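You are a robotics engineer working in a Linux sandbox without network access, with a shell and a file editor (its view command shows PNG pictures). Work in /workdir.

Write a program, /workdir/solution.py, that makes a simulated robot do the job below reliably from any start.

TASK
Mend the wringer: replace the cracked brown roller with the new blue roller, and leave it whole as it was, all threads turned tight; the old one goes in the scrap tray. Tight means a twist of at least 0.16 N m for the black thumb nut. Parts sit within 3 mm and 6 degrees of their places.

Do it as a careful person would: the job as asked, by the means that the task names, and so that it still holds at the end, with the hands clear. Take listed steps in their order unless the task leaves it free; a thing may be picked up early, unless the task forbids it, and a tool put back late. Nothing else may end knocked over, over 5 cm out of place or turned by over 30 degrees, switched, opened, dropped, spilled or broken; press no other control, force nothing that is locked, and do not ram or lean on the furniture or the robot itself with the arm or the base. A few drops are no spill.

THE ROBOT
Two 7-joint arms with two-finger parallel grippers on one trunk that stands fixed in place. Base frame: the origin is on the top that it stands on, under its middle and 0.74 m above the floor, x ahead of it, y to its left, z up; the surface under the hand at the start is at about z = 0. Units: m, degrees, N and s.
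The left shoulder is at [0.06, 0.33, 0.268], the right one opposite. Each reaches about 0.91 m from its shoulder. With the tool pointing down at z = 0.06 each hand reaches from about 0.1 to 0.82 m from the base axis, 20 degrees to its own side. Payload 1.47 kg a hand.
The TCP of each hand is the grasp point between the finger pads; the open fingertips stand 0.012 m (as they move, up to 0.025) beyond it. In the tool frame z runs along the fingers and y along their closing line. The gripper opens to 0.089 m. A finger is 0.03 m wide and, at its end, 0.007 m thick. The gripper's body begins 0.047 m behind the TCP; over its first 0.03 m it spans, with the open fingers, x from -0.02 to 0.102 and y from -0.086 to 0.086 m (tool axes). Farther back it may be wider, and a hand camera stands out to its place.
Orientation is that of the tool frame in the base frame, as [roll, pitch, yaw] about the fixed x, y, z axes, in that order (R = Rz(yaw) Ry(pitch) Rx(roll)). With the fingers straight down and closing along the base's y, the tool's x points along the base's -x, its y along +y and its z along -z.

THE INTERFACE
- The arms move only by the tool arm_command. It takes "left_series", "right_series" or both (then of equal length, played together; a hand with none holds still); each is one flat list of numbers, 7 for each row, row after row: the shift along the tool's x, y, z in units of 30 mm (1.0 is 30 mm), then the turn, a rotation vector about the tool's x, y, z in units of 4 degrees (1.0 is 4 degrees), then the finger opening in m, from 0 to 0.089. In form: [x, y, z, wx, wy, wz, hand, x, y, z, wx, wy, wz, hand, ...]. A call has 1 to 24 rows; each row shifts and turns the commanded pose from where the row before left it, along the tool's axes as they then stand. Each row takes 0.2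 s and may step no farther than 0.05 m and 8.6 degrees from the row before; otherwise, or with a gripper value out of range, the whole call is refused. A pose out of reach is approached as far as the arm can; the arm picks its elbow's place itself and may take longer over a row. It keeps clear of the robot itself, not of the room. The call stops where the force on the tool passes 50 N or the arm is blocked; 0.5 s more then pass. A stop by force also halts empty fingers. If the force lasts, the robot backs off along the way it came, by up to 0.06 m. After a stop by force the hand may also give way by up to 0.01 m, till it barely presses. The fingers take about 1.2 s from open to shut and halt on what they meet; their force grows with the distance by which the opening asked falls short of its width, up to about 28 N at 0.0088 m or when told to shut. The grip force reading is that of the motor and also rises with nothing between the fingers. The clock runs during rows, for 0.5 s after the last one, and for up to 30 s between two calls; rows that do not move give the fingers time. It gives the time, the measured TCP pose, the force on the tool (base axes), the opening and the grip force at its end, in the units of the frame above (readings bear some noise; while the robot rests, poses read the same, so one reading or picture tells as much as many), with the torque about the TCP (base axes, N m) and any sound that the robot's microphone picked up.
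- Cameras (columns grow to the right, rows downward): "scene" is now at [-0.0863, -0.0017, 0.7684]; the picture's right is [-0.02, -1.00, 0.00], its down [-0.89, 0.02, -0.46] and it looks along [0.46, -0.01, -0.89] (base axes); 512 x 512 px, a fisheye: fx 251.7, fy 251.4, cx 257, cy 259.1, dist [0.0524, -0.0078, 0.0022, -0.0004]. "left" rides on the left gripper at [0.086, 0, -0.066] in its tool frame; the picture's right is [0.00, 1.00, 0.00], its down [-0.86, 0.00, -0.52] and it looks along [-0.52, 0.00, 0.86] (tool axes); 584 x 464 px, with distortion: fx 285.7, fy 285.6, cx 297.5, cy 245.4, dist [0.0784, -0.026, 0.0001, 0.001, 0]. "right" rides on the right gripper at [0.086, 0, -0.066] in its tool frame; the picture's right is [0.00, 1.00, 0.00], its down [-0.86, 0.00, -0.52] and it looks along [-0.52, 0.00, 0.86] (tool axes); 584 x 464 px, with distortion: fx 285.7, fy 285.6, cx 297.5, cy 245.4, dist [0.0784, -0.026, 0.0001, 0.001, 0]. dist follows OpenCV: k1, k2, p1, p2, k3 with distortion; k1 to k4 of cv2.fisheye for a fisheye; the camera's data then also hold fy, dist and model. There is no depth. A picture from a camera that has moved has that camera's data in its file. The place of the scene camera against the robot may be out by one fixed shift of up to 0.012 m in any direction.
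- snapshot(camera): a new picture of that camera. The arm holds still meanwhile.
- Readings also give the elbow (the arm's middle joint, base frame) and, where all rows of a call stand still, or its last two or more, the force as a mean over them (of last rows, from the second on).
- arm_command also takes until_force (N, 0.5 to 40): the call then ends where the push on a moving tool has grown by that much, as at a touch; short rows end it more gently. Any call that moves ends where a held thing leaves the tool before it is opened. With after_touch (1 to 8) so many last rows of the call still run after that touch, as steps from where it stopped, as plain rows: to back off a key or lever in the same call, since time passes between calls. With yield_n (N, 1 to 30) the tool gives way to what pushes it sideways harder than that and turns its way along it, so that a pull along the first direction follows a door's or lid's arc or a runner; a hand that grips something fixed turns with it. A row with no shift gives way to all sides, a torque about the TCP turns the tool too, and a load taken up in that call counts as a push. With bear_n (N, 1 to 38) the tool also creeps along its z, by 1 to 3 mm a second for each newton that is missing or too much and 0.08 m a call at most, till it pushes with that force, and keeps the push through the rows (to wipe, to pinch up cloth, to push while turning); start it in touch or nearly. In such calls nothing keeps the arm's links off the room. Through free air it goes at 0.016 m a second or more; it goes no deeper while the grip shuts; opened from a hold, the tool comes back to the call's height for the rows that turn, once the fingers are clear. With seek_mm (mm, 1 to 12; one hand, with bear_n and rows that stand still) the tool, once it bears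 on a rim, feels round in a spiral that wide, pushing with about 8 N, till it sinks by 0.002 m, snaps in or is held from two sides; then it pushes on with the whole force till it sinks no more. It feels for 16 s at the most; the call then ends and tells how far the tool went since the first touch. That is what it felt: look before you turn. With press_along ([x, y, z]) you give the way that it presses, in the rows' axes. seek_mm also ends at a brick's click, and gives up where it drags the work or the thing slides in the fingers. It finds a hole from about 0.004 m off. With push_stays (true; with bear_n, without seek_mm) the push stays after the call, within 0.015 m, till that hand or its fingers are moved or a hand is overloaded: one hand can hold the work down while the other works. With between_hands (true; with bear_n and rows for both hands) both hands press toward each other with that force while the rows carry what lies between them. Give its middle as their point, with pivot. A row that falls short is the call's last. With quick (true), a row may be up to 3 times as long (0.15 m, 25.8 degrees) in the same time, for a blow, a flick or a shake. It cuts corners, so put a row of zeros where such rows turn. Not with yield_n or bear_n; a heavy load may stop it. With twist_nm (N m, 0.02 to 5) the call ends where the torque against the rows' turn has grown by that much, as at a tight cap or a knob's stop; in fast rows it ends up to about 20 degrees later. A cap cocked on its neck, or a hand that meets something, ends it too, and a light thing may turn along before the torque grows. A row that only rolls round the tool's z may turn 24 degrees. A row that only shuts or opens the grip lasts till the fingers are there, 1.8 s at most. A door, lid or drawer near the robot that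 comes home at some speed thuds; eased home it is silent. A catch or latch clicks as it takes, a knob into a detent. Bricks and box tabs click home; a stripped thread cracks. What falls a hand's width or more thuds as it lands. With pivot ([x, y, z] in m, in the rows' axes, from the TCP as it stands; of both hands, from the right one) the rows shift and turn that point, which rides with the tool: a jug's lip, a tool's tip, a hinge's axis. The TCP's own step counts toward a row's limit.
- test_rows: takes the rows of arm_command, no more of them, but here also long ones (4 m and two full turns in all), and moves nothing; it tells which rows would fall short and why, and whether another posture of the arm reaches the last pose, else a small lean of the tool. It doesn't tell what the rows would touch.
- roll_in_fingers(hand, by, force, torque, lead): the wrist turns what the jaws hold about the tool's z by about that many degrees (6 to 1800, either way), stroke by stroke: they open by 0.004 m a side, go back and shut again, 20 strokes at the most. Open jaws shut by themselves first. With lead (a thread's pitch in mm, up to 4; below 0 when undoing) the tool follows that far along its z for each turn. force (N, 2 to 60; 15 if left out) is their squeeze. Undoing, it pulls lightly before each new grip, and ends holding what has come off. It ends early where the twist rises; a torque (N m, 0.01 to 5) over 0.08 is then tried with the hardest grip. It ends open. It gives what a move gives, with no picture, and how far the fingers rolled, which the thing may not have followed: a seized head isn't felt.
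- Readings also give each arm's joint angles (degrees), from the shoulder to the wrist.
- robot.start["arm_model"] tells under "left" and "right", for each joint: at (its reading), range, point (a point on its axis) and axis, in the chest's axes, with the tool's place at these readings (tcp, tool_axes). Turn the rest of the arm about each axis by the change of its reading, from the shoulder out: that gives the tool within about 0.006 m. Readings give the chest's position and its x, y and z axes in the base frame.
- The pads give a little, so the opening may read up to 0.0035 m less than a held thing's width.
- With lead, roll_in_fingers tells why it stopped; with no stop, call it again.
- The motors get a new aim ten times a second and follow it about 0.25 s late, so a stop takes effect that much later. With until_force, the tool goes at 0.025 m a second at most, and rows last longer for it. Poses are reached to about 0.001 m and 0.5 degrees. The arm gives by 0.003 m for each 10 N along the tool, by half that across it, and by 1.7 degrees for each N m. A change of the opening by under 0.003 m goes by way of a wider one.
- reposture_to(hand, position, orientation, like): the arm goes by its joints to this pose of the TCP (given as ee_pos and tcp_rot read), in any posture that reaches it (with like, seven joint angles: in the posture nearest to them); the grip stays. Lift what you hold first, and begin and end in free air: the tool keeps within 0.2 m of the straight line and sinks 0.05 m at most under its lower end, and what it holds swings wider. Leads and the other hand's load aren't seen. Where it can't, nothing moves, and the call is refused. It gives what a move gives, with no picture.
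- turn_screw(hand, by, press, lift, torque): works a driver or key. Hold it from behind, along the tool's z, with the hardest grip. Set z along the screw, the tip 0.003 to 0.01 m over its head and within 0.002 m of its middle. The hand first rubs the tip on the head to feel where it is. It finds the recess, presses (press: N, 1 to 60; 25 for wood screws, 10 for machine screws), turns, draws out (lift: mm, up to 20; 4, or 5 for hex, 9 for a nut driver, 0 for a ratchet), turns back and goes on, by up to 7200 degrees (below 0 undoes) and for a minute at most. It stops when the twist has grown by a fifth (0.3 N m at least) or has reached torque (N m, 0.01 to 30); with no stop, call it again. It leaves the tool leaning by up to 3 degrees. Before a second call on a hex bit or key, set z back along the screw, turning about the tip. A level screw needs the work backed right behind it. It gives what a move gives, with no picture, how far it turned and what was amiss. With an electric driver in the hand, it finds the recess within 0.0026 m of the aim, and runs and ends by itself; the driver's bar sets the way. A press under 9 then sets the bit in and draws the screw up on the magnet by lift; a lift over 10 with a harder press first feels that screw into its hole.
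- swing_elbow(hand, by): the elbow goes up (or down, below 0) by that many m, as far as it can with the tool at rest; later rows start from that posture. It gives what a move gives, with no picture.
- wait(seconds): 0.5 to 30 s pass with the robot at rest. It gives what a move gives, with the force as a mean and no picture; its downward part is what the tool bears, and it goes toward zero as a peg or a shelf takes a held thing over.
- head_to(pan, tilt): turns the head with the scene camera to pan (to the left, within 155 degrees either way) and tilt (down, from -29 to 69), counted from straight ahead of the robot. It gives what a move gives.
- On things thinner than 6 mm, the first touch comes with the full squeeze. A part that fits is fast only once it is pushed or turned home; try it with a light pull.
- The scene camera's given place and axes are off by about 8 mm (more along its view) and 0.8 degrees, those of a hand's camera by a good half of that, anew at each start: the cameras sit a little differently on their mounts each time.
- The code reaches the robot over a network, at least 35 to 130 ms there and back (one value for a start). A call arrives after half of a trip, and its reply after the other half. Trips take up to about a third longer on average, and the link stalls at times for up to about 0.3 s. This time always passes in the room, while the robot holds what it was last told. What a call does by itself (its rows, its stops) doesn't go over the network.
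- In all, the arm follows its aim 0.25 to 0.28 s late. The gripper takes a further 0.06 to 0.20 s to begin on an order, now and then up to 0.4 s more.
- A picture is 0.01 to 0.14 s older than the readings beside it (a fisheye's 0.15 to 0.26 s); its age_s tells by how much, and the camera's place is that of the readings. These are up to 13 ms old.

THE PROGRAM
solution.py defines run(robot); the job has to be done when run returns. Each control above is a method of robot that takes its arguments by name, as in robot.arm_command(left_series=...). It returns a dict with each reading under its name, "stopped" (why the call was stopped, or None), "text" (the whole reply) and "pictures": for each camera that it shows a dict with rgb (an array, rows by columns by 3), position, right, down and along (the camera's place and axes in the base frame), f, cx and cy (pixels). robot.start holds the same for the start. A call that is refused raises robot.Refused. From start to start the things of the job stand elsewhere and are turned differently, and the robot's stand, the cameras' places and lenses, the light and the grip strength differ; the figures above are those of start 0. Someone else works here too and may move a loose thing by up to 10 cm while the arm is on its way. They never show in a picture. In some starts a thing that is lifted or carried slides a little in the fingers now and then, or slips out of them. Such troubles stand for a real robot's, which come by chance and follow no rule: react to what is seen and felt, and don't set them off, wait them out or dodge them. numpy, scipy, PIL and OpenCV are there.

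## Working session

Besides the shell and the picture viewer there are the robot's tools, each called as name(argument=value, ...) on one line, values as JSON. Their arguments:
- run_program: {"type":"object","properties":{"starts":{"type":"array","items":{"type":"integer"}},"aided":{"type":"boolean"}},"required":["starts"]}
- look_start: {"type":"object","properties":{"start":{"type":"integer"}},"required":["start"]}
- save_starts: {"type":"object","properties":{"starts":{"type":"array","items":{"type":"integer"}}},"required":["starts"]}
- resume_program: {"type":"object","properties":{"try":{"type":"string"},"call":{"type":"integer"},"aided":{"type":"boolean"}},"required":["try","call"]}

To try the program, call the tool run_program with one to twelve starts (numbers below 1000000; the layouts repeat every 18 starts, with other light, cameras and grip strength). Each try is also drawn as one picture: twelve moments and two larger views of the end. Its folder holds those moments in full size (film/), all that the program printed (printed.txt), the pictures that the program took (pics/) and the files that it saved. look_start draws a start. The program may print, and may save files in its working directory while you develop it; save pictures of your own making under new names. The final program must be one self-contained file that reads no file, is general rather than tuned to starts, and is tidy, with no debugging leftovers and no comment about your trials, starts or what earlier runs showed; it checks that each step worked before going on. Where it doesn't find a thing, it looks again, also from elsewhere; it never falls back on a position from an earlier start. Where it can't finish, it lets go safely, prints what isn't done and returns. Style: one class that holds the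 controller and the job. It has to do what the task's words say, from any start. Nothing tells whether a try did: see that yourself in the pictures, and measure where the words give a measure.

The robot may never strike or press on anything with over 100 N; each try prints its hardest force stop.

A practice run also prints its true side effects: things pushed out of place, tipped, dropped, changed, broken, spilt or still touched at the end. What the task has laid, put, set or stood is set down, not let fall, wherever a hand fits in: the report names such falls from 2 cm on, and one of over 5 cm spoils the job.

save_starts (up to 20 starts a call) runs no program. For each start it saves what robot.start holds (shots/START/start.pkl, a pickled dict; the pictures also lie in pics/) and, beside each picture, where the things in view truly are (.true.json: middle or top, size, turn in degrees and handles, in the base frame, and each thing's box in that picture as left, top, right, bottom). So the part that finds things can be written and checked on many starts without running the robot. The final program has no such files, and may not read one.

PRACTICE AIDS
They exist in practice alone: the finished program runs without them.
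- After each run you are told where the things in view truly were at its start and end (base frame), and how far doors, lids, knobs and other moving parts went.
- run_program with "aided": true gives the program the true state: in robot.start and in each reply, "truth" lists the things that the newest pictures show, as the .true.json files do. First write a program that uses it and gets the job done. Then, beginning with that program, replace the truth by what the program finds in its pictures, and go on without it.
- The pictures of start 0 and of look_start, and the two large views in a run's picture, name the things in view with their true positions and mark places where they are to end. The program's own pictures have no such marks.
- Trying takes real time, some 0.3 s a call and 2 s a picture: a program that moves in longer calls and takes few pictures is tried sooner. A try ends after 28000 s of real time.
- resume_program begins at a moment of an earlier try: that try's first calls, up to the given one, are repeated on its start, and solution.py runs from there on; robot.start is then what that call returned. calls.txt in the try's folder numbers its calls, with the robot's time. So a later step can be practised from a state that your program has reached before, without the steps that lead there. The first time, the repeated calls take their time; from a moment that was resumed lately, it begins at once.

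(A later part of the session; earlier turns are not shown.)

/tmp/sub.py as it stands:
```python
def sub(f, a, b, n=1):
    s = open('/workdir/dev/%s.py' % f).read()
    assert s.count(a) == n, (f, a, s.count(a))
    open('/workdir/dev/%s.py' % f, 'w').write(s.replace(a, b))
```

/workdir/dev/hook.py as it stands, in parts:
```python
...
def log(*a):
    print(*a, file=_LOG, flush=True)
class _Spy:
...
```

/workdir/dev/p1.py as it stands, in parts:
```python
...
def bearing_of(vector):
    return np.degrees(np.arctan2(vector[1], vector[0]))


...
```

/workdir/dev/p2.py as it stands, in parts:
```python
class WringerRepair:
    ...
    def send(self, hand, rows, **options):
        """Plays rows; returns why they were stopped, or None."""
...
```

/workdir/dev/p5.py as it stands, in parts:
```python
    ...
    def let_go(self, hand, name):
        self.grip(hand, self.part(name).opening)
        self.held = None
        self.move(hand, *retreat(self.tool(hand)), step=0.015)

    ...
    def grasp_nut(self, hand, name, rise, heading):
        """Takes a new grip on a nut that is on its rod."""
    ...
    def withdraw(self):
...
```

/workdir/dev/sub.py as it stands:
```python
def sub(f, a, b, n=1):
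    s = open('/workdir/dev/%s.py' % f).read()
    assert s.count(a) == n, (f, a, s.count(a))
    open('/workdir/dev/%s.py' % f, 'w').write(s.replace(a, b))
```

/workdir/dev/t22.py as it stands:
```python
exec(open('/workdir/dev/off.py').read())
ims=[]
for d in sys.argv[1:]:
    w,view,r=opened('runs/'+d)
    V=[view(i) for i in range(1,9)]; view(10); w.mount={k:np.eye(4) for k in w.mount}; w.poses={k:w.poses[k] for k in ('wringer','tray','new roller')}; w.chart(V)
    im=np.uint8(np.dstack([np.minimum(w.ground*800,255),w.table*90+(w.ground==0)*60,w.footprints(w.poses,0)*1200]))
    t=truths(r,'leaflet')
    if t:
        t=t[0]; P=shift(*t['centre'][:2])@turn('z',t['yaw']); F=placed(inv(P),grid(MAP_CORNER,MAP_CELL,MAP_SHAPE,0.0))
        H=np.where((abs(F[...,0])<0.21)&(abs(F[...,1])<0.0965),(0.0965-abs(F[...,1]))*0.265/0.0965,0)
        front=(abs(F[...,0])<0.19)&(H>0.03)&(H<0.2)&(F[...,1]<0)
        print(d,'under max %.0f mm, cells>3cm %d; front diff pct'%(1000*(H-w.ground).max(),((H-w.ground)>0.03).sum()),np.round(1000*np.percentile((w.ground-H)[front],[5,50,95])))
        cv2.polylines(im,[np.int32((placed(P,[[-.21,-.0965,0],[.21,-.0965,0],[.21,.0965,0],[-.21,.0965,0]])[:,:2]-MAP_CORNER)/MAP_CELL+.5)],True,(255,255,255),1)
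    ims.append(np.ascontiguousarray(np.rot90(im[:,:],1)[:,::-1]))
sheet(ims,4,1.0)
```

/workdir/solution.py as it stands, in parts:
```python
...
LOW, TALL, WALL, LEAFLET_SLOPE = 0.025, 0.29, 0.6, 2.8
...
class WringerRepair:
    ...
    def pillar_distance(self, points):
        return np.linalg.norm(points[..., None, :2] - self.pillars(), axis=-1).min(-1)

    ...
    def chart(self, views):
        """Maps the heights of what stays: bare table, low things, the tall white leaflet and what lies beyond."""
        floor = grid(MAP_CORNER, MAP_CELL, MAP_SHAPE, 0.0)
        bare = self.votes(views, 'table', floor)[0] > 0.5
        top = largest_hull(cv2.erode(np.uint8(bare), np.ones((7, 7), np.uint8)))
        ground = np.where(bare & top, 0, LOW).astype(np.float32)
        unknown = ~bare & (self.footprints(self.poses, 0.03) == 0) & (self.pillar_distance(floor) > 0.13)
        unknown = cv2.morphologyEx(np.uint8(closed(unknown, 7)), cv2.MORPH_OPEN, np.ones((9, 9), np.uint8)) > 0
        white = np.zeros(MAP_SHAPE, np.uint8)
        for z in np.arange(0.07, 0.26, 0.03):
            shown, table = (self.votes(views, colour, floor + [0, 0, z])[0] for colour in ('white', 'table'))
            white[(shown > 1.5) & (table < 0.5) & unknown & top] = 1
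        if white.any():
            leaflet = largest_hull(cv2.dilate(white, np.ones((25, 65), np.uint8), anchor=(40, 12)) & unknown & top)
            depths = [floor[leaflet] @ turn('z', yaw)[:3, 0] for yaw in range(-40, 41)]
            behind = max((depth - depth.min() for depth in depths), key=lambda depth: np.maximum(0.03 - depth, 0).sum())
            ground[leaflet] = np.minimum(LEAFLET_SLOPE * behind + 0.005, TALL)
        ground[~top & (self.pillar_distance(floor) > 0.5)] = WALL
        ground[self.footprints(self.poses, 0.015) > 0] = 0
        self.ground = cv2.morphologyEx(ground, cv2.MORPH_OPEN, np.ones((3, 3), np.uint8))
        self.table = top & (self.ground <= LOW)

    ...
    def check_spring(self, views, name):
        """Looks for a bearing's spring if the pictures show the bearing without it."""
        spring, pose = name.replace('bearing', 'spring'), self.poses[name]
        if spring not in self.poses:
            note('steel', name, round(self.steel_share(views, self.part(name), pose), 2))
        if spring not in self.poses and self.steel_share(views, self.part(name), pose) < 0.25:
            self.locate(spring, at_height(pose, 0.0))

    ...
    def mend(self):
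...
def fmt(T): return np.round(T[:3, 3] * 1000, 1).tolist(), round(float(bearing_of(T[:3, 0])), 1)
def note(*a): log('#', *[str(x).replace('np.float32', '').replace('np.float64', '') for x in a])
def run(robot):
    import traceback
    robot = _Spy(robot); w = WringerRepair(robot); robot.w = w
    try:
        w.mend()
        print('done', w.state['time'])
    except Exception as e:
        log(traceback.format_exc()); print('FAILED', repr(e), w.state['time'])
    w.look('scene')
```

View /tmp/m1.png

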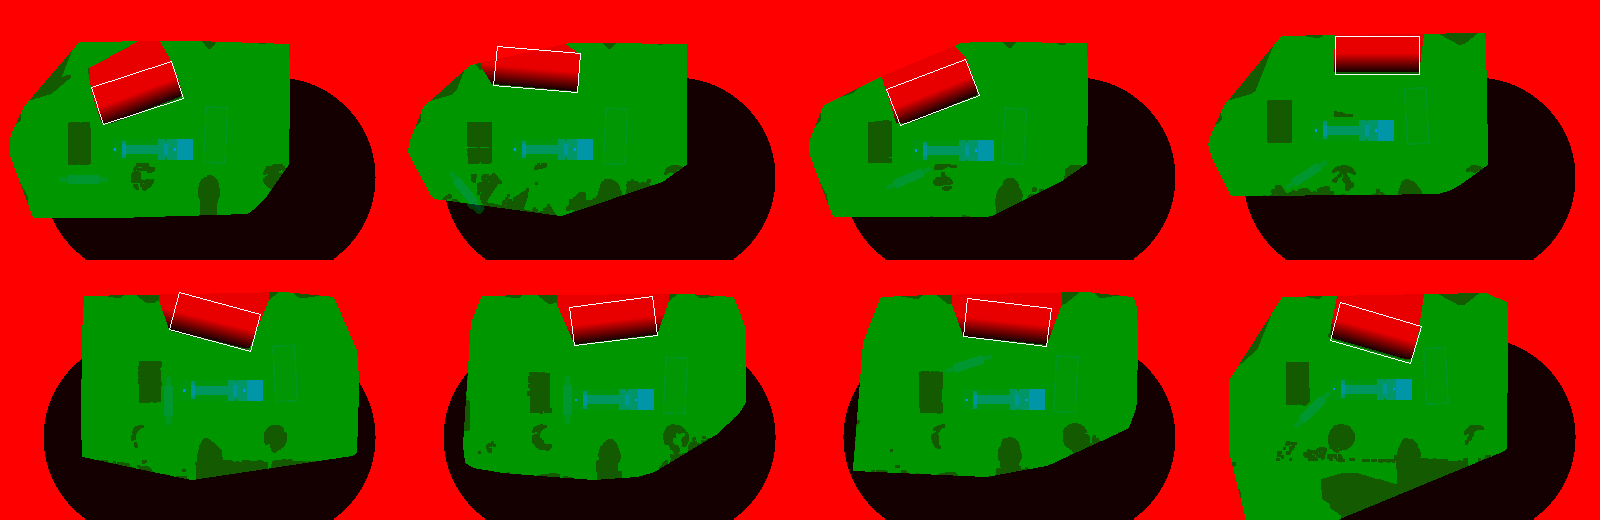

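View /tmp/m.png

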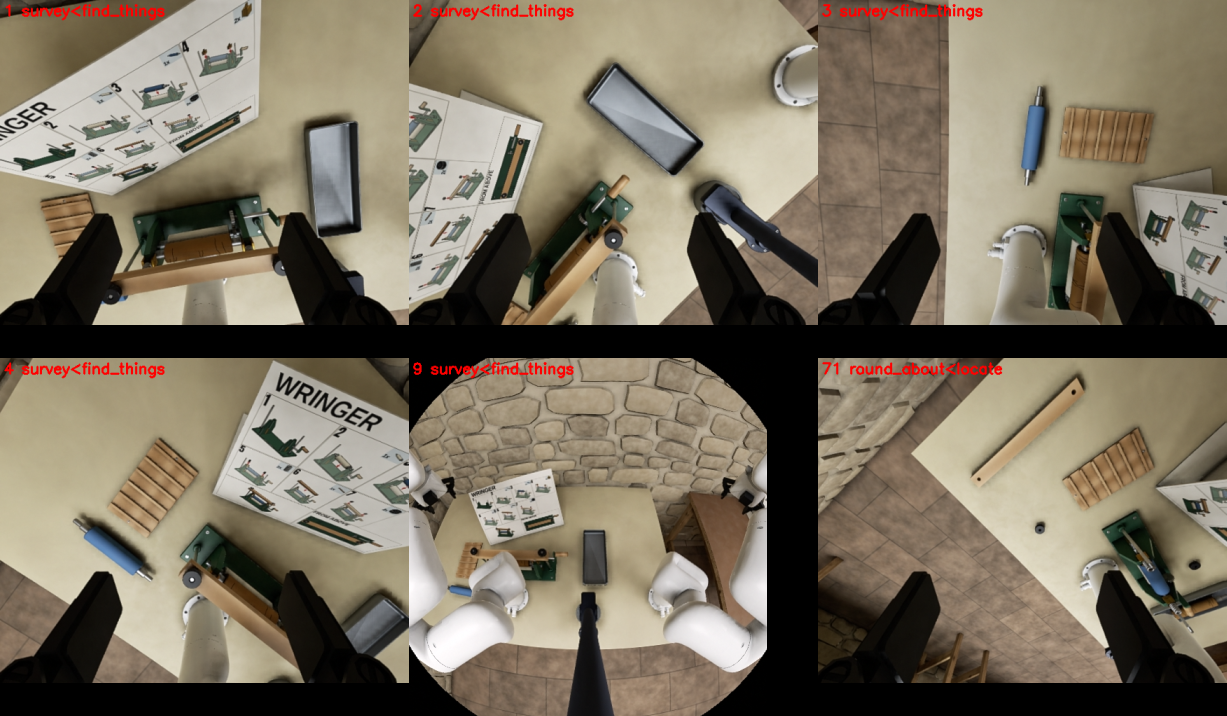

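```bash
cd /workdir && python3 - <<'E'
exec(open('/workdir/dev/sub.py').read())
sub('p4', "ground[~top & (self.pillar_distance(floor) > 0.5)] = WALL", "ground[~top & (floor[..., 0] > 0.5)] = WALL")
E
python3 dev/t22.py 019_start48 019_start50 019_start37 019_start38 019_start39 019_start40 019_start43 019_start47; cat dev/mk.sh
cat > dev/clean.py <<'E'
import re, ast
src = ''.join(open('/workdir/dev/%s.py' % n).read() for n in ('p1', 'p1b', 'p2', 'p3', 'p4', 'p5'))
src = src.replace("        if spring not in self.poses:\n            note(", "        note(")
src = '\n'.join(l for l in src.split('\n') if not l.lstrip().startswith('note('))
src = src.rstrip('\n') + '\n\n\ndef run(robot):\n    WringerRepair(robot).mend()\n'
ast.parse(src)
assert 'note(' not in src and 'fmt(' not in src
open('/workdir/solution.py', 'w').write(src)
print(len(src.split('\n')), 'lines; longest', max(map(len, src.split('\n'))))
E
python3 dev/clean.py; python3 -m pyflakes solution.py 2>&1 | head; sh dev/mk.sh
```

```text
019_start48 under max 65 mm, cells>3cm 4; front diff pct [-13.  12.  37.]
019_start50 under max 53 mm, cells>3cm 4; front diff pct [12. 13. 15.]
019_start37 under max 31 mm, cells>3cm 1; front diff pct [15. 23. 32.]
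019_start38 under max 62 mm, cells>3cm 3; front diff pct [-15. -14. -12.]
019_start39 under max 214 mm, cells>3cm 16; front diff pct [ 1.  9. 18.]
019_start40 under max 1 mm, cells>3cm 0; front diff pct [15. 17. 18.]
019_start43 under max 20 mm, cells>3cm 0; front diff pct [-1.  8. 16.]
019_start47 under max 251 mm, cells>3cm 29; front diff pct [-10.  -8.  -7.]
cd /workdir; cat dev/p1.py dev/p1b.py dev/p2.py dev/p3.py dev/p4.py dev/p5.py dev/hook.py ${1:-dev/devrun.py} > solution.py; python3 -m py_compile solution.py
1470 lines; longest 137
python3.13: No module named pyflakes
```

View /tmp/m.png

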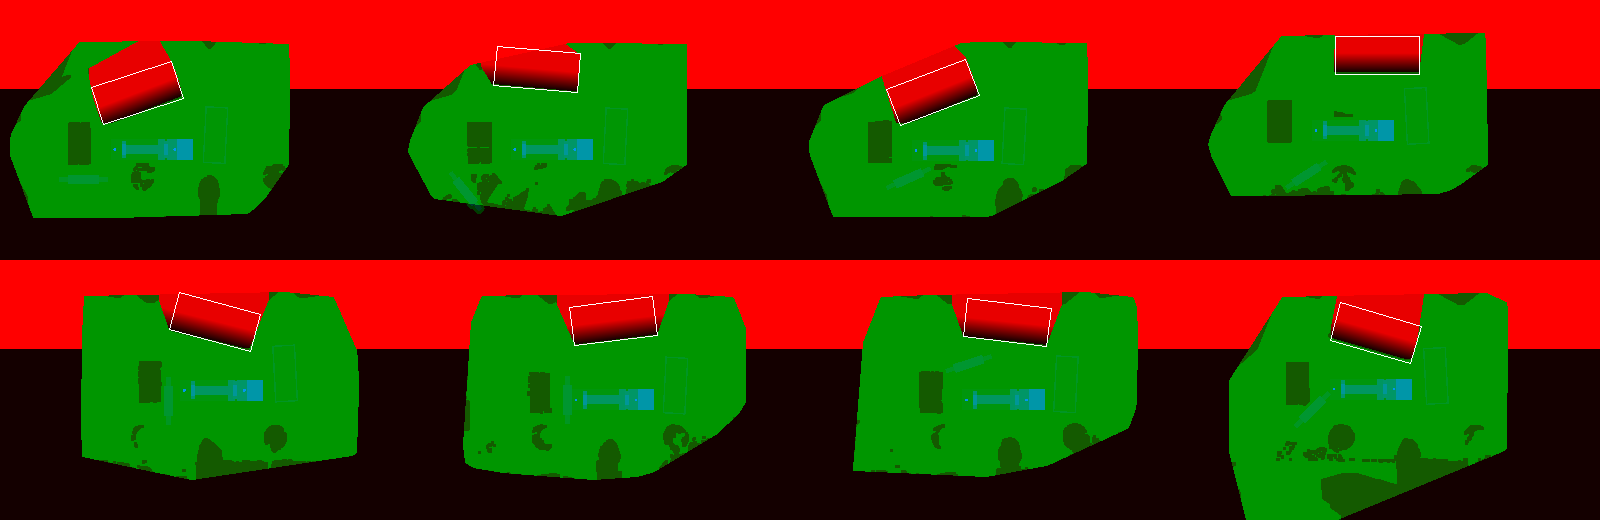

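run_program(starts=[48,199,200,201,205,206,207,208,209,210,212,213], aided=true)

```text
start 48: the program ran to its end; ended at 1386 s after 702 calls; force stops 0; side effects: none; picture: runs/020_start48/film.png
truly, at the start (base frame, m): white geared roller middle [0.194, 0.32, 0.062], turned -90.0 degrees; blue roller middle [0.058, 0.624, 0.02], turned 88.0 degrees; pressure bar middle [0.194, 0.32, 0.176], turned -90.0 degrees; bronze bearing middle [0.195, 0.425, 0.129], turned -90.0 degrees; pressure spring middle [0.195, 0.425, 0.151], turned -90.0 degrees; black thumb nut middle [0.195, 0.47, 0.195], turned -90.0 degrees; black thumb nut middle [0.195, 0.17, 0.195], turned -90.0 degrees; cracked brown roller middle [0.194, 0.32, 0.102], turned -90.0 degrees; wringer scrap top [0.265, -0.03, 0.004], turned -90.0 degrees
truly, at the end (base frame, m): white geared roller middle [0.194, 0.32, 0.062], turned -90.0 degrees; blue roller middle [0.196, 0.32, 0.102], turned -90.0 degrees; pressure bar middle [0.195, 0.32, 0.176], turned -90.0 degrees; bronze bearing middle [0.194, 0.215, 0.129], turned -90.0 degrees; pressure spring middle [0.194, 0.215, 0.151], turned -90.0 degrees; black thumb nut middle [0.195, 0.47, 0.195], turned 27.0 degrees; black thumb nut middle [0.195, 0.17, 0.195], turned -24.0 degrees; cracked brown roller middle [0.264, -0.032, 0.024], turned 180.0 degrees; wringer scrap top [0.265, -0.03, 0.004], turned -90.0 degrees; leaflet middle [0.481, 0.358, 0.133], turned -72.0 degrees
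done 1385.6

start 199: the program ran to its end; ended at 1334 s after 689 calls; force stops 0; side effects: none; picture: runs/020_start199/film.png
truly, at the start (base frame, m): white geared roller middle [0.195, 0.32, 0.062], turned -90.0 degrees; blue roller middle [0.057, 0.507, 0.02], turned -67.0 degrees; pressure bar middle [0.194, 0.32, 0.176], turned -90.0 degrees; bronze bearing middle [0.195, 0.425, 0.129], turned -90.0 degrees; pressure spring middle [0.195, 0.425, 0.151], turned -90.0 degrees; black thumb nut middle [0.195, 0.47, 0.195], turned -90.0 degrees; black thumb nut middle [0.195, 0.17, 0.195], turned -90.0 degrees; cracked brown roller middle [0.195, 0.32, 0.102], turned -90.0 degrees; wringer scrap top [0.265, -0.03, 0.004], turned -90.0 degrees
truly, at the end (base frame, m): white geared roller middle [0.195, 0.32, 0.062], turned -90.0 degrees; blue roller middle [0.195, 0.321, 0.102], turned -90.0 degrees; pressure bar middle [0.195, 0.32, 0.176], turned -90.0 degrees; bronze bearing middle [0.195, 0.215, 0.129], turned -90.0 degrees; pressure spring middle [0.194, 0.215, 0.151], turned -90.0 degrees; black thumb nut middle [0.195, 0.47, 0.195], turned 11.0 degrees; black thumb nut middle [0.195, 0.17, 0.195], turned 40.0 degrees; cracked brown roller middle [0.265, -0.031, 0.024], turned 180.0 degrees; wringer scrap top [0.265, -0.03, 0.004], turned -90.0 degrees; leaflet middle [0.486, 0.383, 0.133], turned -69.0 degrees
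done 1333.8

start 200: the program ran to its end; ended at 1273 s after 618 calls; force stops 0; side effects: none; picture: runs/020_start200/film.png
truly, at the start (base frame, m): white geared roller middle [0.294, 0.32, 0.062], turned -90.0 degrees; pressure bar middle [0.294, 0.32, 0.176], turned -90.0 degrees; bronze bearing middle [0.295, 0.425, 0.129], turned -90.0 degrees; black thumb nut middle [0.295, 0.47, 0.195], turned -90.0 degrees; black thumb nut middle [0.295, 0.17, 0.195], turned -90.0 degrees; cracked brown roller middle [0.294, 0.32, 0.102], turned -90.0 degrees; wringer scrap top [0.365, -0.03, 0.004], turned -90.0 degrees
truly, at the end (base frame, m): white geared roller middle [0.294, 0.32, 0.062], turned -90.0 degrees; blue roller middle [0.294, 0.319, 0.102], turned 90.0 degrees; pressure bar middle [0.296, 0.319, 0.176], turned -90.0 degrees; bronze bearing middle [0.295, 0.425, 0.129], turned -90.0 degrees; bronze bearing middle [0.296, 0.214, 0.129], turned -90.0 degrees; pressure spring middle [0.295, 0.215, 0.151], turned -90.0 degrees; black thumb nut middle [0.295, 0.47, 0.195], turned 40.0 degrees; black thumb nut middle [0.295, 0.17, 0.195], turned 54.0 degrees; cracked brown roller middle [0.365, -0.028, 0.024], turned 179.0 degrees; wringer scrap top [0.365, -0.03, 0.004], turned -90.0 degrees
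done 1272.8

start 201: the program ran to its end; ended at 1289 s after 585 calls; force stops 0; side effects: none; picture: runs/020_start201/film.png
truly, at the start (base frame, m): white geared roller middle [0.294, -0.03, 0.062], turned -90.0 degrees; blue roller middle [0.248, 0.195, 0.02], turned 175.0 degrees; pressure bar middle [0.294, -0.03, 0.176], turned -90.0 degrees; black thumb nut middle [0.295, 0.12, 0.195], turned -90.0 degrees; black thumb nut middle [0.295, -0.18, 0.195], turned -90.0 degrees; cracked brown roller middle [0.294, -0.03, 0.102], turned -90.0 degrees; wringer scrap top [0.365, -0.38, 0.004], turned -90.0 degrees; scrap tray middle [0.365, -0.38, 0.015], turned -90.0 degrees; leaflet middle [0.637, -0.028, 0.133], turned -105.0 degrees
truly, at the end (base frame, m): white geared roller middle [0.294, -0.03, 0.062], turned -90.0 degrees; blue roller middle [0.295, -0.03, 0.102], turned -90.0 degrees; pressure bar middle [0.295, -0.03, 0.176], turned -90.0 degrees; black thumb nut middle [0.295, 0.12, 0.195], turned 12.0 degrees; black thumb nut middle [0.295, -0.18, 0.195], turned 25.0 degrees; cracked brown roller middle [0.365, -0.379, 0.024], turned 1.0 degrees; wringer scrap top [0.365, -0.38, 0.004], turned -90.0 degrees; scrap tray middle [0.365, -0.38, 0.015], turned -90.0 degrees
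done 1288.8

start 205: the program ran to its end; ended at 1274 s after 603 calls; force stops 0; side effects: none; picture: runs/020_start205/film.png
truly, at the start (base frame, m): white geared roller middle [0.244, 0.07, 0.062], turned -90.0 degrees; blue roller middle [0.426, 0.204, 0.02], turned -72.0 degrees; pressure bar middle [0.244, 0.07, 0.176], turned -90.0 degrees; black thumb nut middle [0.245, 0.22, 0.195], turned -90.0 degrees; black thumb nut middle [0.245, -0.08, 0.195], turned -90.0 degrees; cracked brown roller middle [0.244, 0.07, 0.102], turned -90.0 degrees; wringer scrap top [0.315, -0.28, 0.004], turned -90.0 degrees
truly, at the end (base frame, m): white geared roller middle [0.244, 0.07, 0.062], turned -90.0 degrees; blue roller middle [0.245, 0.07, 0.102], turned -90.0 degrees; pressure bar middle [0.245, 0.071, 0.176], turned -90.0 degrees; black thumb nut middle [0.245, 0.22, 0.195], turned 42.0 degrees; black thumb nut middle [0.245, -0.08, 0.195], turned 10.0 degrees; cracked brown roller middle [0.314, -0.278, 0.024], turned 180.0 degrees; wringer scrap top [0.315, -0.28, 0.004], turned -90.0 degrees
done 1274.2

start 206: the program ran to its end; ended at 1522 s after 694 calls; force stops 0; side effects: none; picture: runs/020_start206/film.png
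truly, at the start (base frame, m): white geared roller middle [0.294, 0.32, 0.062], turned -90.0 degrees; blue roller middle [0.113, 0.499, 0.02], turned -48.0 degrees; pressure bar middle [0.294, 0.32, 0.176], turned -90.0 degrees; black thumb nut middle [0.295, 0.47, 0.195], turned -90.0 degrees; black thumb nut middle [0.295, 0.17, 0.195], turned -90.0 degrees; cracked brown roller middle [0.294, 0.32, 0.102], turned -90.0 degrees; wringer scrap top [0.365, -0.03, 0.004], turned -90.0 degrees
truly, at the end (base frame, m): white geared roller middle [0.294, 0.32, 0.062], turned -90.0 degrees; blue roller middle [0.295, 0.32, 0.102], turned -90.0 degrees; pressure bar middle [0.295, 0.32, 0.176], turned -90.0 degrees; bronze bearing middle [0.296, 0.425, 0.129], turned 90.0 degrees; bronze bearing middle [0.295, 0.215, 0.129], turned -90.0 degrees; pressure spring middle [0.296, 0.215, 0.151], turned -90.0 degrees; black thumb nut middle [0.295, 0.47, 0.195], turned 28.0 degrees; black thumb nut middle [0.295, 0.17, 0.195], turned 55.0 degrees; cracked brown roller middle [0.365, -0.029, 0.024], turned 180.0 degrees; wringer scrap top [0.365, -0.03, 0.004], turned -90.0 degrees
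done 1521.7

start 207: the program ran to its end; ended at 1331 s after 615 calls; force stops 0; side effects: none; picture: runs/020_start207/film.png
truly, at the start (base frame, m): white geared roller middle [0.294, 0.32, 0.062], turned -90.0 degrees; pressure bar middle [0.294, 0.32, 0.176], turned -90.0 degrees; black thumb nut middle [0.295, 0.47, 0.195], turned -90.0 degrees; black thumb nut middle [0.295, 0.17, 0.195], turned -90.0 degrees; cracked brown roller middle [0.294, 0.32, 0.102], turned -90.0 degrees; wringer scrap top [0.365, -0.03, 0.004], turned -90.0 degrees
truly, at the end (base frame, m): white geared roller middle [0.294, 0.32, 0.062], turned -90.0 degrees; blue roller middle [0.294, 0.32, 0.102], turned -90.0 degrees; pressure bar middle [0.295, 0.32, 0.176], turned -90.0 degrees; bronze bearing middle [0.295, 0.425, 0.129], turned -90.0 degrees; bronze bearing middle [0.296, 0.215, 0.129], turned -90.0 degrees; pressure spring middle [0.297, 0.215, 0.151], turned -90.0 degrees; black thumb nut middle [0.295, 0.47, 0.195], turned 26.0 degrees; black thumb nut middle [0.295, 0.17, 0.195], turned 48.0 degrees; cracked brown roller middle [0.364, -0.029, 0.024], turned 180.0 degrees; wringer scrap top [0.365, -0.03, 0.004], turned -90.0 degrees
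done 1330.8

start 208: the program ran to its end; ended at 1293 s after 659 calls; force stops 0; side effects: none; picture: runs/020_start208/film.png
truly, at the start (base frame, m): white geared roller middle [0.195, 0.32, 0.062], turned -90.0 degrees; blue roller middle [0.063, 0.631, 0.02], turned -57.0 degrees; pressure bar middle [0.194, 0.32, 0.176], turned -90.0 degrees; bronze bearing middle [0.195, 0.425, 0.129], turned -90.0 degrees; pressure spring middle [0.195, 0.425, 0.151], turned -90.0 degrees; black thumb nut middle [0.195, 0.47, 0.195], turned -90.0 degrees; black thumb nut middle [0.195, 0.17, 0.195], turned -90.0 degrees; cracked brown roller middle [0.195, 0.32, 0.102], turned -90.0 degrees; wringer scrap top [0.265, -0.03, 0.004], turned -90.0 degrees; scrap tray middle [0.265, -0.03, 0.015], turned -90.0 degrees
truly, at the end (base frame, m): white geared roller middle [0.195, 0.32, 0.062], turned -90.0 degrees; blue roller middle [0.195, 0.32, 0.102], turned -90.0 degrees; pressure bar middle [0.195, 0.321, 0.176], turned -90.0 degrees; bronze bearing middle [0.195, 0.215, 0.129], turned -90.0 degrees; pressure spring middle [0.195, 0.215, 0.151], turned -90.0 degrees; black thumb nut middle [0.195, 0.47, 0.195], turned 12.0 degrees; black thumb nut middle [0.195, 0.17, 0.195], turned 41.0 degrees; cracked brown roller middle [0.265, -0.03, 0.024], turned -180.0 degrees; wringer scrap top [0.265, -0.03, 0.004], turned -90.0 degrees
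done 1292.5

start 209: the program ran to its end; ended at 1269 s after 618 calls; force stops 0; side effects: none; picture: runs/020_start209/film.png
truly, at the start (base frame, m): white geared roller middle [0.294, 0.22, 0.062], turned -90.0 degrees; blue roller middle [0.206, 0.481, 0.02], turned 136.0 degrees; pressure bar middle [0.294, 0.22, 0.176], turned -90.0 degrees; black thumb nut middle [0.295, 0.37, 0.195], turned -90.0 degrees; black thumb nut middle [0.295, 0.07, 0.195], turned -90.0 degrees; cracked brown roller middle [0.294, 0.22, 0.102], turned -90.0 degrees; wringer scrap top [0.365, -0.13, 0.004], turned -90.0 degrees; scrap tray middle [0.365, -0.13, 0.015], turned -90.0 degrees
truly, at the end (base frame, m): white geared roller middle [0.294, 0.22, 0.062], turned -90.0 degrees; blue roller middle [0.296, 0.219, 0.102], turned 90.0 degrees; pressure bar middle [0.295, 0.219, 0.176], turned -90.0 degrees; bronze bearing middle [0.295, 0.114, 0.129], turned -90.0 degrees; pressure spring middle [0.294, 0.114, 0.151], turned -90.0 degrees; black thumb nut middle [0.295, 0.37, 0.195], turned 38.0 degrees; black thumb nut middle [0.295, 0.07, 0.195], turned 27.0 degrees; cracked brown roller middle [0.364, -0.128, 0.024], turned 0.0 degrees; wringer scrap top [0.365, -0.13, 0.004], turned -90.0 degrees
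done 1269.3

start 210: the program ran to its end; ended at 1432 s after 758 calls; force stops 0; side effects: none; picture: runs/020_start210/film.png
truly, at the start (base frame, m): white geared roller middle [0.195, 0.32, 0.062], turned -90.0 degrees; blue roller middle [0.058, 0.624, 0.02], turned 87.0 degrees; pressure bar middle [0.194, 0.32, 0.176], turned -90.0 degrees; bronze bearing middle [0.195, 0.425, 0.129], turned -90.0 degrees; pressure spring middle [0.195, 0.425, 0.151], turned -90.0 degrees; black thumb nut middle [0.195, 0.47, 0.195], turned -90.0 degrees; black thumb nut middle [0.195, 0.17, 0.195], turned -90.0 degrees; cracked brown roller middle [0.195, 0.32, 0.102], turned -90.0 degrees; wringer scrap top [0.265, -0.03, 0.004], turned -90.0 degrees; scrap tray middle [0.265, -0.03, 0.015], turned -90.0 degrees
truly, at the end (base frame, m): white geared roller middle [0.195, 0.32, 0.062], turned -90.0 degrees; blue roller middle [0.195, 0.32, 0.102], turned -90.0 degrees; pressure bar middle [0.195, 0.32, 0.176], turned -90.0 degrees; bronze bearing middle [0.194, 0.215, 0.129], turned -90.0 degrees; pressure spring middle [0.194, 0.215, 0.151], turned -91.0 degrees; black thumb nut middle [0.195, 0.47, 0.195], turned 28.0 degrees; black thumb nut middle [0.195, 0.17, 0.195], turned 40.0 degrees; cracked brown roller middle [0.264, -0.03, 0.024], turned -180.0 degrees; wringer scrap top [0.265, -0.03, 0.004], turned -90.0 degrees; leaflet middle [0.481, 0.358, 0.133], turned -72.0 degrees
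done 1431.9

start 212: the program ran to its end; ended at 1443 s after 797 calls; force stops 0; side effects: none; picture: runs/020_start212/film.png
truly, at the start (base frame, m): white geared roller middle [0.194, 0.32, 0.062], turned -90.0 degrees; blue roller middle [-0.002, 0.724, 0.02], turned 39.0 degrees; pressure bar middle [0.194, 0.32, 0.176], turned -90.0 degrees; bronze bearing middle [0.195, 0.425, 0.129], turned -90.0 degrees; pressure spring middle [0.195, 0.425, 0.151], turned -90.0 degrees; black thumb nut middle [0.195, 0.47, 0.195], turned -90.0 degrees; black thumb nut middle [0.195, 0.17, 0.195], turned -90.0 degrees; cracked brown roller middle [0.194, 0.32, 0.102], turned -90.0 degrees; wringer scrap top [0.265, -0.03, 0.004], turned -90.0 degrees; scrap tray middle [0.265, -0.03, 0.015], turned -90.0 degrees
truly, at the end (base frame, m): white geared roller middle [0.194, 0.32, 0.062], turned -90.0 degrees; blue roller middle [0.194, 0.32, 0.102], turned -90.0 degrees; pressure bar middle [0.195, 0.32, 0.176], turned -90.0 degrees; bronze bearing middle [0.195, 0.215, 0.129], turned -90.0 degrees; pressure spring middle [0.195, 0.216, 0.151], turned -90.0 degrees; black thumb nut middle [0.195, 0.47, 0.195], turned 6.0 degrees; black thumb nut middle [0.195, 0.17, 0.195], turned -122.0 degrees; cracked brown roller middle [0.266, -0.029, 0.024], turned 180.0 degrees; wringer scrap top [0.265, -0.03, 0.004], turned -90.0 degrees
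done 1442.7

start 213: the program ran to its end; ended at 2206 s after 998 calls; force stops 0; side effects: none; picture: runs/020_start213/film.png
truly, at the start (base frame, m): white geared roller middle [0.195, 0.32, 0.062], turned -90.0 degrees; blue roller middle [0.145, 0.53, 0.02], turned 163.0 degrees; pressure bar middle [0.194, 0.32, 0.176], turned -90.0 degrees; bronze bearing middle [0.195, 0.425, 0.129], turned -90.0 degrees; pressure spring middle [0.195, 0.425, 0.151], turned -90.0 degrees; black thumb nut middle [0.195, 0.47, 0.195], turned -90.0 degrees; black thumb nut middle [0.195, 0.17, 0.195], turned -90.0 degrees; cracked brown roller middle [0.195, 0.32, 0.102], turned -90.0 degrees; wringer scrap top [0.265, -0.03, 0.004], turned -90.0 degrees; scrap tray middle [0.265, -0.03, 0.015], turned -90.0 degrees; leaflet middle [0.488, 0.324, 0.133], turned -81.0 degrees
truly, at the end (base frame, m): white geared roller middle [0.195, 0.32, 0.062], turned -90.0 degrees; blue roller middle [0.196, 0.32, 0.102], turned 90.0 degrees; pressure bar middle [0.195, 0.319, 0.176], turned -90.0 degrees; bronze bearing middle [0.195, 0.215, 0.129], turned -90.0 degrees; pressure spring middle [0.194, 0.215, 0.151], turned 86.0 degrees; black thumb nut middle [0.195, 0.47, 0.195], turned 37.0 degrees; black thumb nut middle [0.195, 0.17, 0.195], turned 39.0 degrees; cracked brown roller middle [0.263, -0.032, 0.024], turned -180.0 degrees; wringer scrap top [0.265, -0.03, 0.004], turned -90.0 degrees; leaflet middle [0.488, 0.324, 0.133], turned -81.0 degrees
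done 2206.2
```

```bash
cd /workdir; for d in runs/020_*; do echo "== $d $(cat $d/printed.txt | head -2 | cut -c1-100)"; grep -E "^# (DROPPED|missed|caught|search|Trace|nut at|tight)|REFUSED|blocked" $d/log.txt | cut -c1-130 | grep -v -E "nut at True|tight.*rose" ; done
```

```text
== runs/020_start199 done 1333.8
# caught True 0.05
== runs/020_start200 done 1272.8
# caught True 0.01
== runs/020_start201 done 1288.8
== runs/020_start205 done 1274.2
== runs/020_start206 done 1521.7
# DROPPED near bearing ([402.5, 425.1, 170.6], 179.7)
== runs/020_start207 done 1330.8
# missed new roller None 0.0266
# caught True -0.03
== runs/020_start208 done 1292.5
# caught True 0.01
== runs/020_start209 done 1269.3
== runs/020_start210 done 1431.9
# DROPPED bar ([240.9, 773.6, 71.8], 174.8)
== runs/020_start212 done 1442.7
== runs/020_start213 done 2206.2
# DROPPED far bearing ([328.5, 218.0, 138.6], 75.8)
# missed far spring None 0.0001
# DROPPED far spring ([315.0, 236.9, 94.6], 63.7)
== runs/020_start48 done 1385.6
```

```bash
cd /workdir && grep -E "^#" runs/020_start213/log.txt | cut -c1-190 | grep -v -E "^# (match|rod|found|confirm)" | sed -n 1,120p
```

```text
# wringer ([195.7, 320.1, 0.0], -90.0) 0.29988553855842004
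# recentre ([-0.7, -0.1, 0.0], 0.0) ([195.0, 320.0, 0.0], -90.0)
# set down far nut -0.1 True
# recentre ([0.0, 0.0, 0.0], 0.0) ([195.0, 320.0, 0.0], -90.0)
# set down near nut 0.1 True
# plan bar left True ([195.0, 307.7, 197.2], 90.0) [ 0.    0.5  -0.87] ([3.9, 679.4, 31.2], 60.0) [ 0.25  0.43 -0.87]
# set down bar 2.2 True
# plan far bearing left True ([206.6, 215.0, 141.7], 180.0) [-0.53  0.   -0.85] ([330.0, 218.3, 33.7], 90.0) [ 0.    0.53 -0.85]
# set down far bearing 0.6 True
# plan near bearing left True ([206.7, 425.0, 141.7], 180.0) [-0.53  0.   -0.85] ([80.1, 635.8, 33.7], -150.0) [-0.46 -0.26 -0.85]
# set down near bearing 0.4 True
# recognise tray ([251.4, -30.1, 0.0], 3.0) [('tray', ([263.6, -30.2, 0.0], -179.7), (0.73), (0.98))]
# plan old roller left True ([202.0, 320.0, 116.4], 90.0) [-0.44  0.   -0.9 ] ([263.6, -30.2, 40.0], 0.3) [ 0. -0. -1.]
# set down old roller -0.1 True
# recognise tray ([247.6, -30.2, 0.0], 3.0) [('tray', ([263.8, -30.4, 0.0], -179.7), (0.74), (0.79))]
# recognise old roller ([263.1, -30.7, 4.0], -179.7) [('old roller', ([263.5, -32.1, 4.0], -179.9), (0.93), (0.84))]
# in tray [[-0.118, 0.002, 0.004], [0.118, 0.001, 0.004]]
# recognise new roller ([143.4, 527.9, 0.0], 165.0) [('new roller', ([144.3, 530.4, 0.0], 162.7), (0.79), (0.8))]
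# plan new roller left True ([145.6, 534.6, 35.4], -17.3) [-0.08 -0.26 -0.96] ([202.0, 320.0, 116.4], -90.0) [-0.44  0.   -0.9 ]
# fit in new roller [0. 0.] 0.0 [0.2 0.4]
# recognise near bearing ([70.4, 628.5, 0.0], 0.0) [('bearing', ([70.6, 630.7, 0.0], 120.2), (0.9), (0.61)), ('edgewise bearing', ([69.4, 630.6, 0.0], 31.3), (0.45), (0.58))]
# plan near bearing left True ([80.6, 636.5, 33.7], -149.8) [-0.46 -0.27 -0.85] ([206.7, 425.0, 141.7], 180.0) [-0.53  0.   -0.85]
# askew near bearing 0
# fit in near bearing [0. 0.] -0.6 [0.  0.3]
# steel near bearing 0.59
# recognise far bearing ([330.3, 229.9, 0.0], 0.0) [('bearing', ([330.2, 229.6, 0.0], 0.1), (0.85), (0.89)), ('edgewise bearing', ([330.5, 230.0, 0.0], -85.7), (0.54), (0.59))]
# plan far bearing left True ([330.2, 218.0, 33.7], 90.1) [-0.    0.53 -0.85] ([206.6, 215.0, 141.7], 180.0) [-0.53  0.   -0.85]
# DROPPED far bearing ([328.5, 218.0, 138.6], 75.8)
# recognise far bearing ([299.4, 195.2, 0.0], 0.0) [('edgewise bearing', ([299.3, 196.0, 0.0], 118.8), (0.89), (0.86)), ('lying bearing', ([299.2, 196.3, 0.0], 118.7), (0.85), (0.86))]
# recognise far nut ([330.1, 130.0, 0.0], 0.0) [('nut', ([330.5, 130.3, 0.0], 100.1), (0.9), (0.9)), ('lying nut', ([329.4, 129.8, 0.0], 10.4), (0.6), (0.7))]
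# steel far bearing 0.0
# recognise far spring ([293.3, 260.0, 0.0], 0.0) [('lying spring', ([294.4, 255.8, 0.0], 69.1), (0.58), (0.71)), ('spring', ([291.0, 259.0, 0.0], 0.0), (0.35), (0.46))]
# recognise far bearing ([301.3, 194.0, 0.0], 0.0) [('edgewise bearing', ([299.6, 196.1, 0.0], 120.1), (0.85), (0.88)), ('lying bearing', ([299.4, 196.3, 0.0], 120.0), (0.82), (0.88))]
# plan far bearing left False ([299.6, 196.1, 37.0], 15.1) [ 0. -0. -1.] ([510.0, 10.0, 37.0], -14.9) [-0. -0. -1.]
# set down far bearing 6.5 True
# recognise far bearing ([510.9, 8.2, 0.0], 0.0) [('edgewise bearing', ([511.1, 9.8, 0.0], 74.7), (0.91), (0.89)), ('lying bearing', ([511.6, 10.3, 0.0], 71.2), (0.82), (0.88))]
# plan far bearing left False ([511.1, 9.8, 32.5], -45.3) [-0. -0. -1.] ([470.0, -50.0, 32.5], -45.3) [-0. -0. -1.]
# set down far bearing -0.1 True
# recognise far bearing ([468.3, -52.6, 0.0], 0.0) [('edgewise bearing', ([469.7, -50.3, 0.0], 101.2), (0.78), (0.91)), ('lying bearing', ([469.5, -50.1, 0.0], 101.6), (0.75), (0.89))]
# plan far bearing left True ([468.0, -42.0, 30.5], 101.2) [ 0.05 -0.25 -0.97] ([493.1, 34.6, 28.0], 101.2) [-0.17  0.85 -0.5 ]
# set down far bearing 1.6 True
# recognise far bearing ([489.5, 46.2, 0.0], 0.0) [('bearing', ([490.4, 45.8, 0.0], -169.4), (0.93), (0.84)), ('edgewise bearing', ([490.9, 44.4, 0.0], -80.0), (0.65), (0.6))]
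# plan far bearing left True ([492.6, 34.3, 33.7], 100.6) [-0.1   0.52 -0.85] ([206.6, 215.0, 141.7], 180.0) [-0.53  0.   -0.85]
# askew far bearing 1
# fit in far bearing [0. 0.] 0.7 [-0.1 -0.6]
# recognise far spring ([292.4, 255.8, 0.0], 0.0) [('lying spring', ([293.4, 254.7, 0.0], 66.4), (0.62), (0.69)), ('spring', ([293.3, 259.1, 0.0], 69.1), (0.41), (0.46))]
# plan far spring left False ([293.4, 254.7, 37.1], 6.4) [ 0. -0. -1.] ([350.0, 210.0, 37.1], -83.6) [-0. -0. -1.]
# missed far spring None 0.0001
# recognise far spring ([299.4, 244.7, 0.0], 0.0) [('lying spring', ([297.5, 241.5, 0.0], -128.7), (0.62), (0.73)), ('spring', ([301.9, 247.8, 0.0], 66.4), (0.45), (0.39))]
# plan far spring left True ([302.3, 247.6, 30.6], 51.3) [-0.16 -0.2  -0.97] ([527.1, -8.7, 28.0], 81.3) [ 0.13  0.86 -0.5 ]
# DROPPED far spring ([315.0, 236.9, 94.6], 63.7)
# recognise far spring ([286.9, 239.0, 0.0], 0.0) [('lying spring', ([286.8, 238.0, 0.0], -125.0), (0.59), (0.67)), ('spring', ([286.5, 240.9, 0.0], -116.4), (0.41), (0.45))]
# recognise far spring ([286.8, 240.0, 0.0], 0.0) [('lying spring', ([286.8, 238.2, 0.0], -124.9), (0.56), (0.66)), ('spring', ([286.4, 241.0, 0.0], -125.0), (0.39), (0.44))]
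# plan far spring left False ([286.8, 238.2, 37.1], 10.1) [ 0. -0. -1.] ([350.0, 210.0, 37.1], -79.9) [-0. -0. -1.]
# set down far spring 0.0 True
# recognise far spring ([347.2, 210.1, 0.0], 0.0) [('lying spring', ([349.4, 212.8, 0.0], -78.2), (0.7), (0.76)), ('spring', ([350.4, 213.4, 0.0], -124.9), (0.36), (0.49))]
# plan far spring left True ([347.9, 220.4, 30.6], 101.8) [ 0.05 -0.25 -0.97] ([333.9, 211.5, 28.0], 101.8) [-0.18  0.85 -0.5 ]
# set down far spring 2.2 True
# recognise far spring ([330.1, 225.8, 0.0], 0.0) [('spring', ([330.6, 226.5, 0.0], -78.2), (0.9), (0.65)), ('lying spring', ([329.8, 229.6, 0.0], 8.0), (0.32), (0.46))]
# plan far spring left True ([330.6, 226.5, 37.1], -63.2) [-0. -0. -1.] ([195.0, 215.0, 173.1], -60.0) [-0. -0. -1.]
# fit in far spring [0. 0.] -0.6 [0.4 0.1]
# recognise bar ([13.8, 698.5, 0.0], 60.0) [('bar', ([10.1, 691.2, 0.0], -120.2), (0.64), (0.67))]
# plan bar left True ([3.9, 680.6, 31.2], 59.8) [ 0.25  0.43 -0.87] ([195.0, 307.7, 197.2], 90.0) [ 0.    0.5  -0.87]
# fit in bar [0. 0.] 3.6 [0.6 0.1]
# recognise near nut ([312.4, 530.6, 0.0], 0.0) [('nut', ([310.5, 530.5, 0.0], -164.1), (0.91), (0.89)), ('upturned nut', ([310.7, 530.6, 0.0], -164.1), (0.53), (0.81))]
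# plan near nut left True ([310.5, 530.5, 26.9], 135.9) [ 0.  0. -1.] ([195.1, 470.0, 222.4], 60.0) [ 0. -0. -1.]
# sag near nut ([194.1, 469.1, 214.8], 119.9) ([194.1, 469.1, 215.9], 119.9) 1.0
# fit in near nut [0. 0.] -0.3 [0.1 0.1]
# tight the twist at the wrist rose to the torque asked for 1.0
# nut at True ([195.1, 469.9, 186.6], -90.0) 0.8392127
# recognise far nut ([330.5, 130.3, 0.0], 0.0) [('nut', ([330.6, 130.3, 0.0], 100.1), (0.93), (0.91)), ('upturned nut', ([330.9, 130.1, 0.0], 100.1), (0.45), (0.84))]
# plan far nut left True ([330.6, 130.3, 26.9], -19.9) [-0. -0. -1.] ([195.0, 170.0, 222.4], -45.0) [-0. -0. -1.]
# sag far nut ([194.7, 171.1, 216.1], 74.8) ([194.7, 171.1, 216.7], 74.8) 1.0
# fit in far nut [0. 0.] -0.5 [0.1 0.2]
# tight the twist at the wrist rose to the torque asked for 11.0
# nut at True ([195.0, 170.0, 186.9], -90.0) 0.8642727
# recognise tray ([247.8, -30.4, 0.0], 3.0) [('tray', ([263.9, -30.4, 0.0], -179.6), (0.7), (0.79))]
# recognise old roller ([263.5, -32.1, 4.0], -179.9) [('old roller', ([263.2, -32.0, 4.0], -179.9), (0.96), (0.84))]
# in tray [[-0.117, 0.002, 0.004], [0.119, 0.001, 0.004]]
```

```bash
cd /workdir && cat > dev/devtight.py <<'E'


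def fmt(T): return np.round(T[:3, 3] * 1000, 1).tolist(), round(float(bearing_of(T[:3, 0])), 1)
def note(*a): log('#', *[str(x).replace('np.float32', '').replace('np.float64', '') for x in a])
def run(robot):
    robot = _Spy(robot); w = WringerRepair(robot); robot.w = w
    w.mend()
    hand = w.hands[0]
    for name in ('near nut', 'far nut'):
        w.grasp_nut(hand, name, 0.0, -30)
        zero, seq = w.state[hand + '_ft_torque'][2], []
        for i in range(14):
            w.send(hand, [[0, 0, 0, 0, 0, -1.0 / 4 * (1 if i < 8 else 4), w.opening[hand]]])
            seq.append(round(w.state[hand + '_ft_torque'][2] - zero, 2))
        print(name, 'grip', w.state[hand + '_finger_force'], 'undo twist', seq)
        w.let_go(hand, name)
    w.withdraw()
E
sh dev/mk.sh dev/devtight.py; grep -h -B3 "^# tight" runs/020_start20[015]/log.txt | cut -c1-200 | sed -E 's/\[-?[0-9]+, .*\] //' | head -30
```

```text
1041.8 l grip<squeeze<grasp_nut [0.2945, 0.4698, 0.2164] [179.9, 0.1, -179.4] F [-0.1, 2.6, 0.2] T [0.03, 0.01, 0.02] w 0.0288 28.5  
1044.4 l roll_to<run_down<screw_on [0.2952, 0.47, 0.2155] [-180.0, -0.3, -18.5] F [-0.3, -0.9, 0.5] T [-0.03, 0.04, -0.11] w 0.0288 28.4 eft hand): the torque grew b
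1056.4 l tighten<screw_on<mend [0.2953, 0.4699, 0.2153] [180.0, -0.3, -26.1] F [0.6, 0.3, 0.3] T [0.01, -0.02, 0.0] w 0.0441 0.1 st rose to the torque asked for 
# tight the twist at the wrist rose to the torque asked for 1.0
--
1205.3 l grip<squeeze<grasp_nut [0.2948, 0.1705, 0.216] [-180.0, -0.1, 115.7] F [-0.6, -0.3, 0.7] T [-0.05, 0.0, 0.0] w 0.0308 28.1  
1207.8 l roll_to<run_down<screw_on [0.2949, 0.1706, 0.2154] [-179.9, -0.2, -79.5] F [-1.7, 2.8, 1.4] T [0.08, -0.06, -0.06] w 0.0296 27.7 eft hand): the torque grew by 
1220.4 l tighten<screw_on<mend [0.2948, 0.1704, 0.2153] [-179.4, -0.1, -101.7] F [0.2, 0.1, -0.4] T [-0.02, 0.01, 0.01] w 0.044 0.0 st rose to the torque asked for 
# tight the twist at the wrist rose to the torque asked for 11.0
--
1052.4 l grip<squeeze<grasp_nut [0.295, 0.1201, 0.2163] [-179.8, 0.1, 107.9] F [0.0, -0.5, 0.2] T [0.02, 0.0, 0.01] w 0.0288 28.1  
1055.1 l roll_to<run_down<screw_on [0.2951, 0.1204, 0.2155] [179.9, 0.1, -93.7] F [0.0, 2.6, -0.6] T [0.01, 0.03, -0.19] w 0.0288 27.4 eft hand): the torque grew by the a
1067.4 l tighten<screw_on<mend [0.2951, 0.1204, 0.2153] [179.9, 0.1, -99.2] F [0.5, -0.7, 0.1] T [0.0, -0.01, 0.03] w 0.044 0.1 st rose to the torque asked for 
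# tight the twist at the wrist rose to the torque asked for 1.0
--
1213.5 l grip<squeeze<grasp_nut [0.2951, -0.1795, 0.2159] [-179.7, 0.1, 84.6] F [0.4, -0.5, -0.2] T [-0.03, 0.03, 0.0] w 0.0285 27.7  
1216.2 l roll_to<run_down<screw_on [0.2947, -0.1804, 0.2153] [-179.7, -0.1, -122.5] F [0.4, 0.7, -1.6] T [-0.05, -0.02, -0.11] w 0.0288 27.8 eft hand): the torque grew by
1228.4 l tighten<screw_on<mend [0.2946, -0.1803, 0.2151] [-179.7, 0.0, -131.4] F [0.0, -0.7, -0.9] T [-0.02, -0.02, -0.01] w 0.0439 0.0 st rose to the torque asked for 
# tight the twist at the wrist rose to the torque asked for 1.0
--
1046.5 l grip<squeeze<grasp_nut [0.2448, 0.2204, 0.2166] [179.9, 0.1, 119.5] F [0.9, 0.2, -0.6] T [0.04, -0.02, 0.02] w 0.0305 27.6  
1049.0 l roll_to<run_down<screw_on [0.2452, 0.2196, 0.2154] [-179.9, 0.0, -78.1] F [1.3, 0.1, -1.1] T [-0.01, -0.01, -0.08] w 0.0307 27.2 eft hand): the torque grew b
1061.8 l tighten<screw_on<mend [0.2451, 0.2196, 0.2154] [179.9, 0.0, -90.9] F [-0.3, 0.0, -0.3] T [-0.01, -0.01, 0.0] w 0.0465 0.0 st rose to the torque asked for 
# tight the twist at the wrist rose to the torque asked for 10.0
--
1201.3 l grip<squeeze<grasp_nut [0.2451, -0.0801, 0.2168] [-179.9, -0.1, 84.0] F [-2.1, 1.4, 0.6] T [0.02, 0.04, 0.03] w 0.0287 27.6  
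1203.8 l roll_to<run_down<screw_on [0.2451, -0.0799, 0.2159] [179.9, 0.0, -94.8] F [-1.4, 1.4, 0.6] T [0.01, 0.05, -0.05] w 0.0287 28.1 eft hand): the torque grew by the 
1215.7 l tighten<screw_on<mend [0.2451, -0.08, 0.2157] [179.9, 0.0, -100.7] F [0.7, 0.2, 0.4] T [0.02, 0.0, 0.01] w 0.0438 0.1 st rose to the torque asked for 
# tight the twist at the wrist rose to the torque asked for 1.0
```

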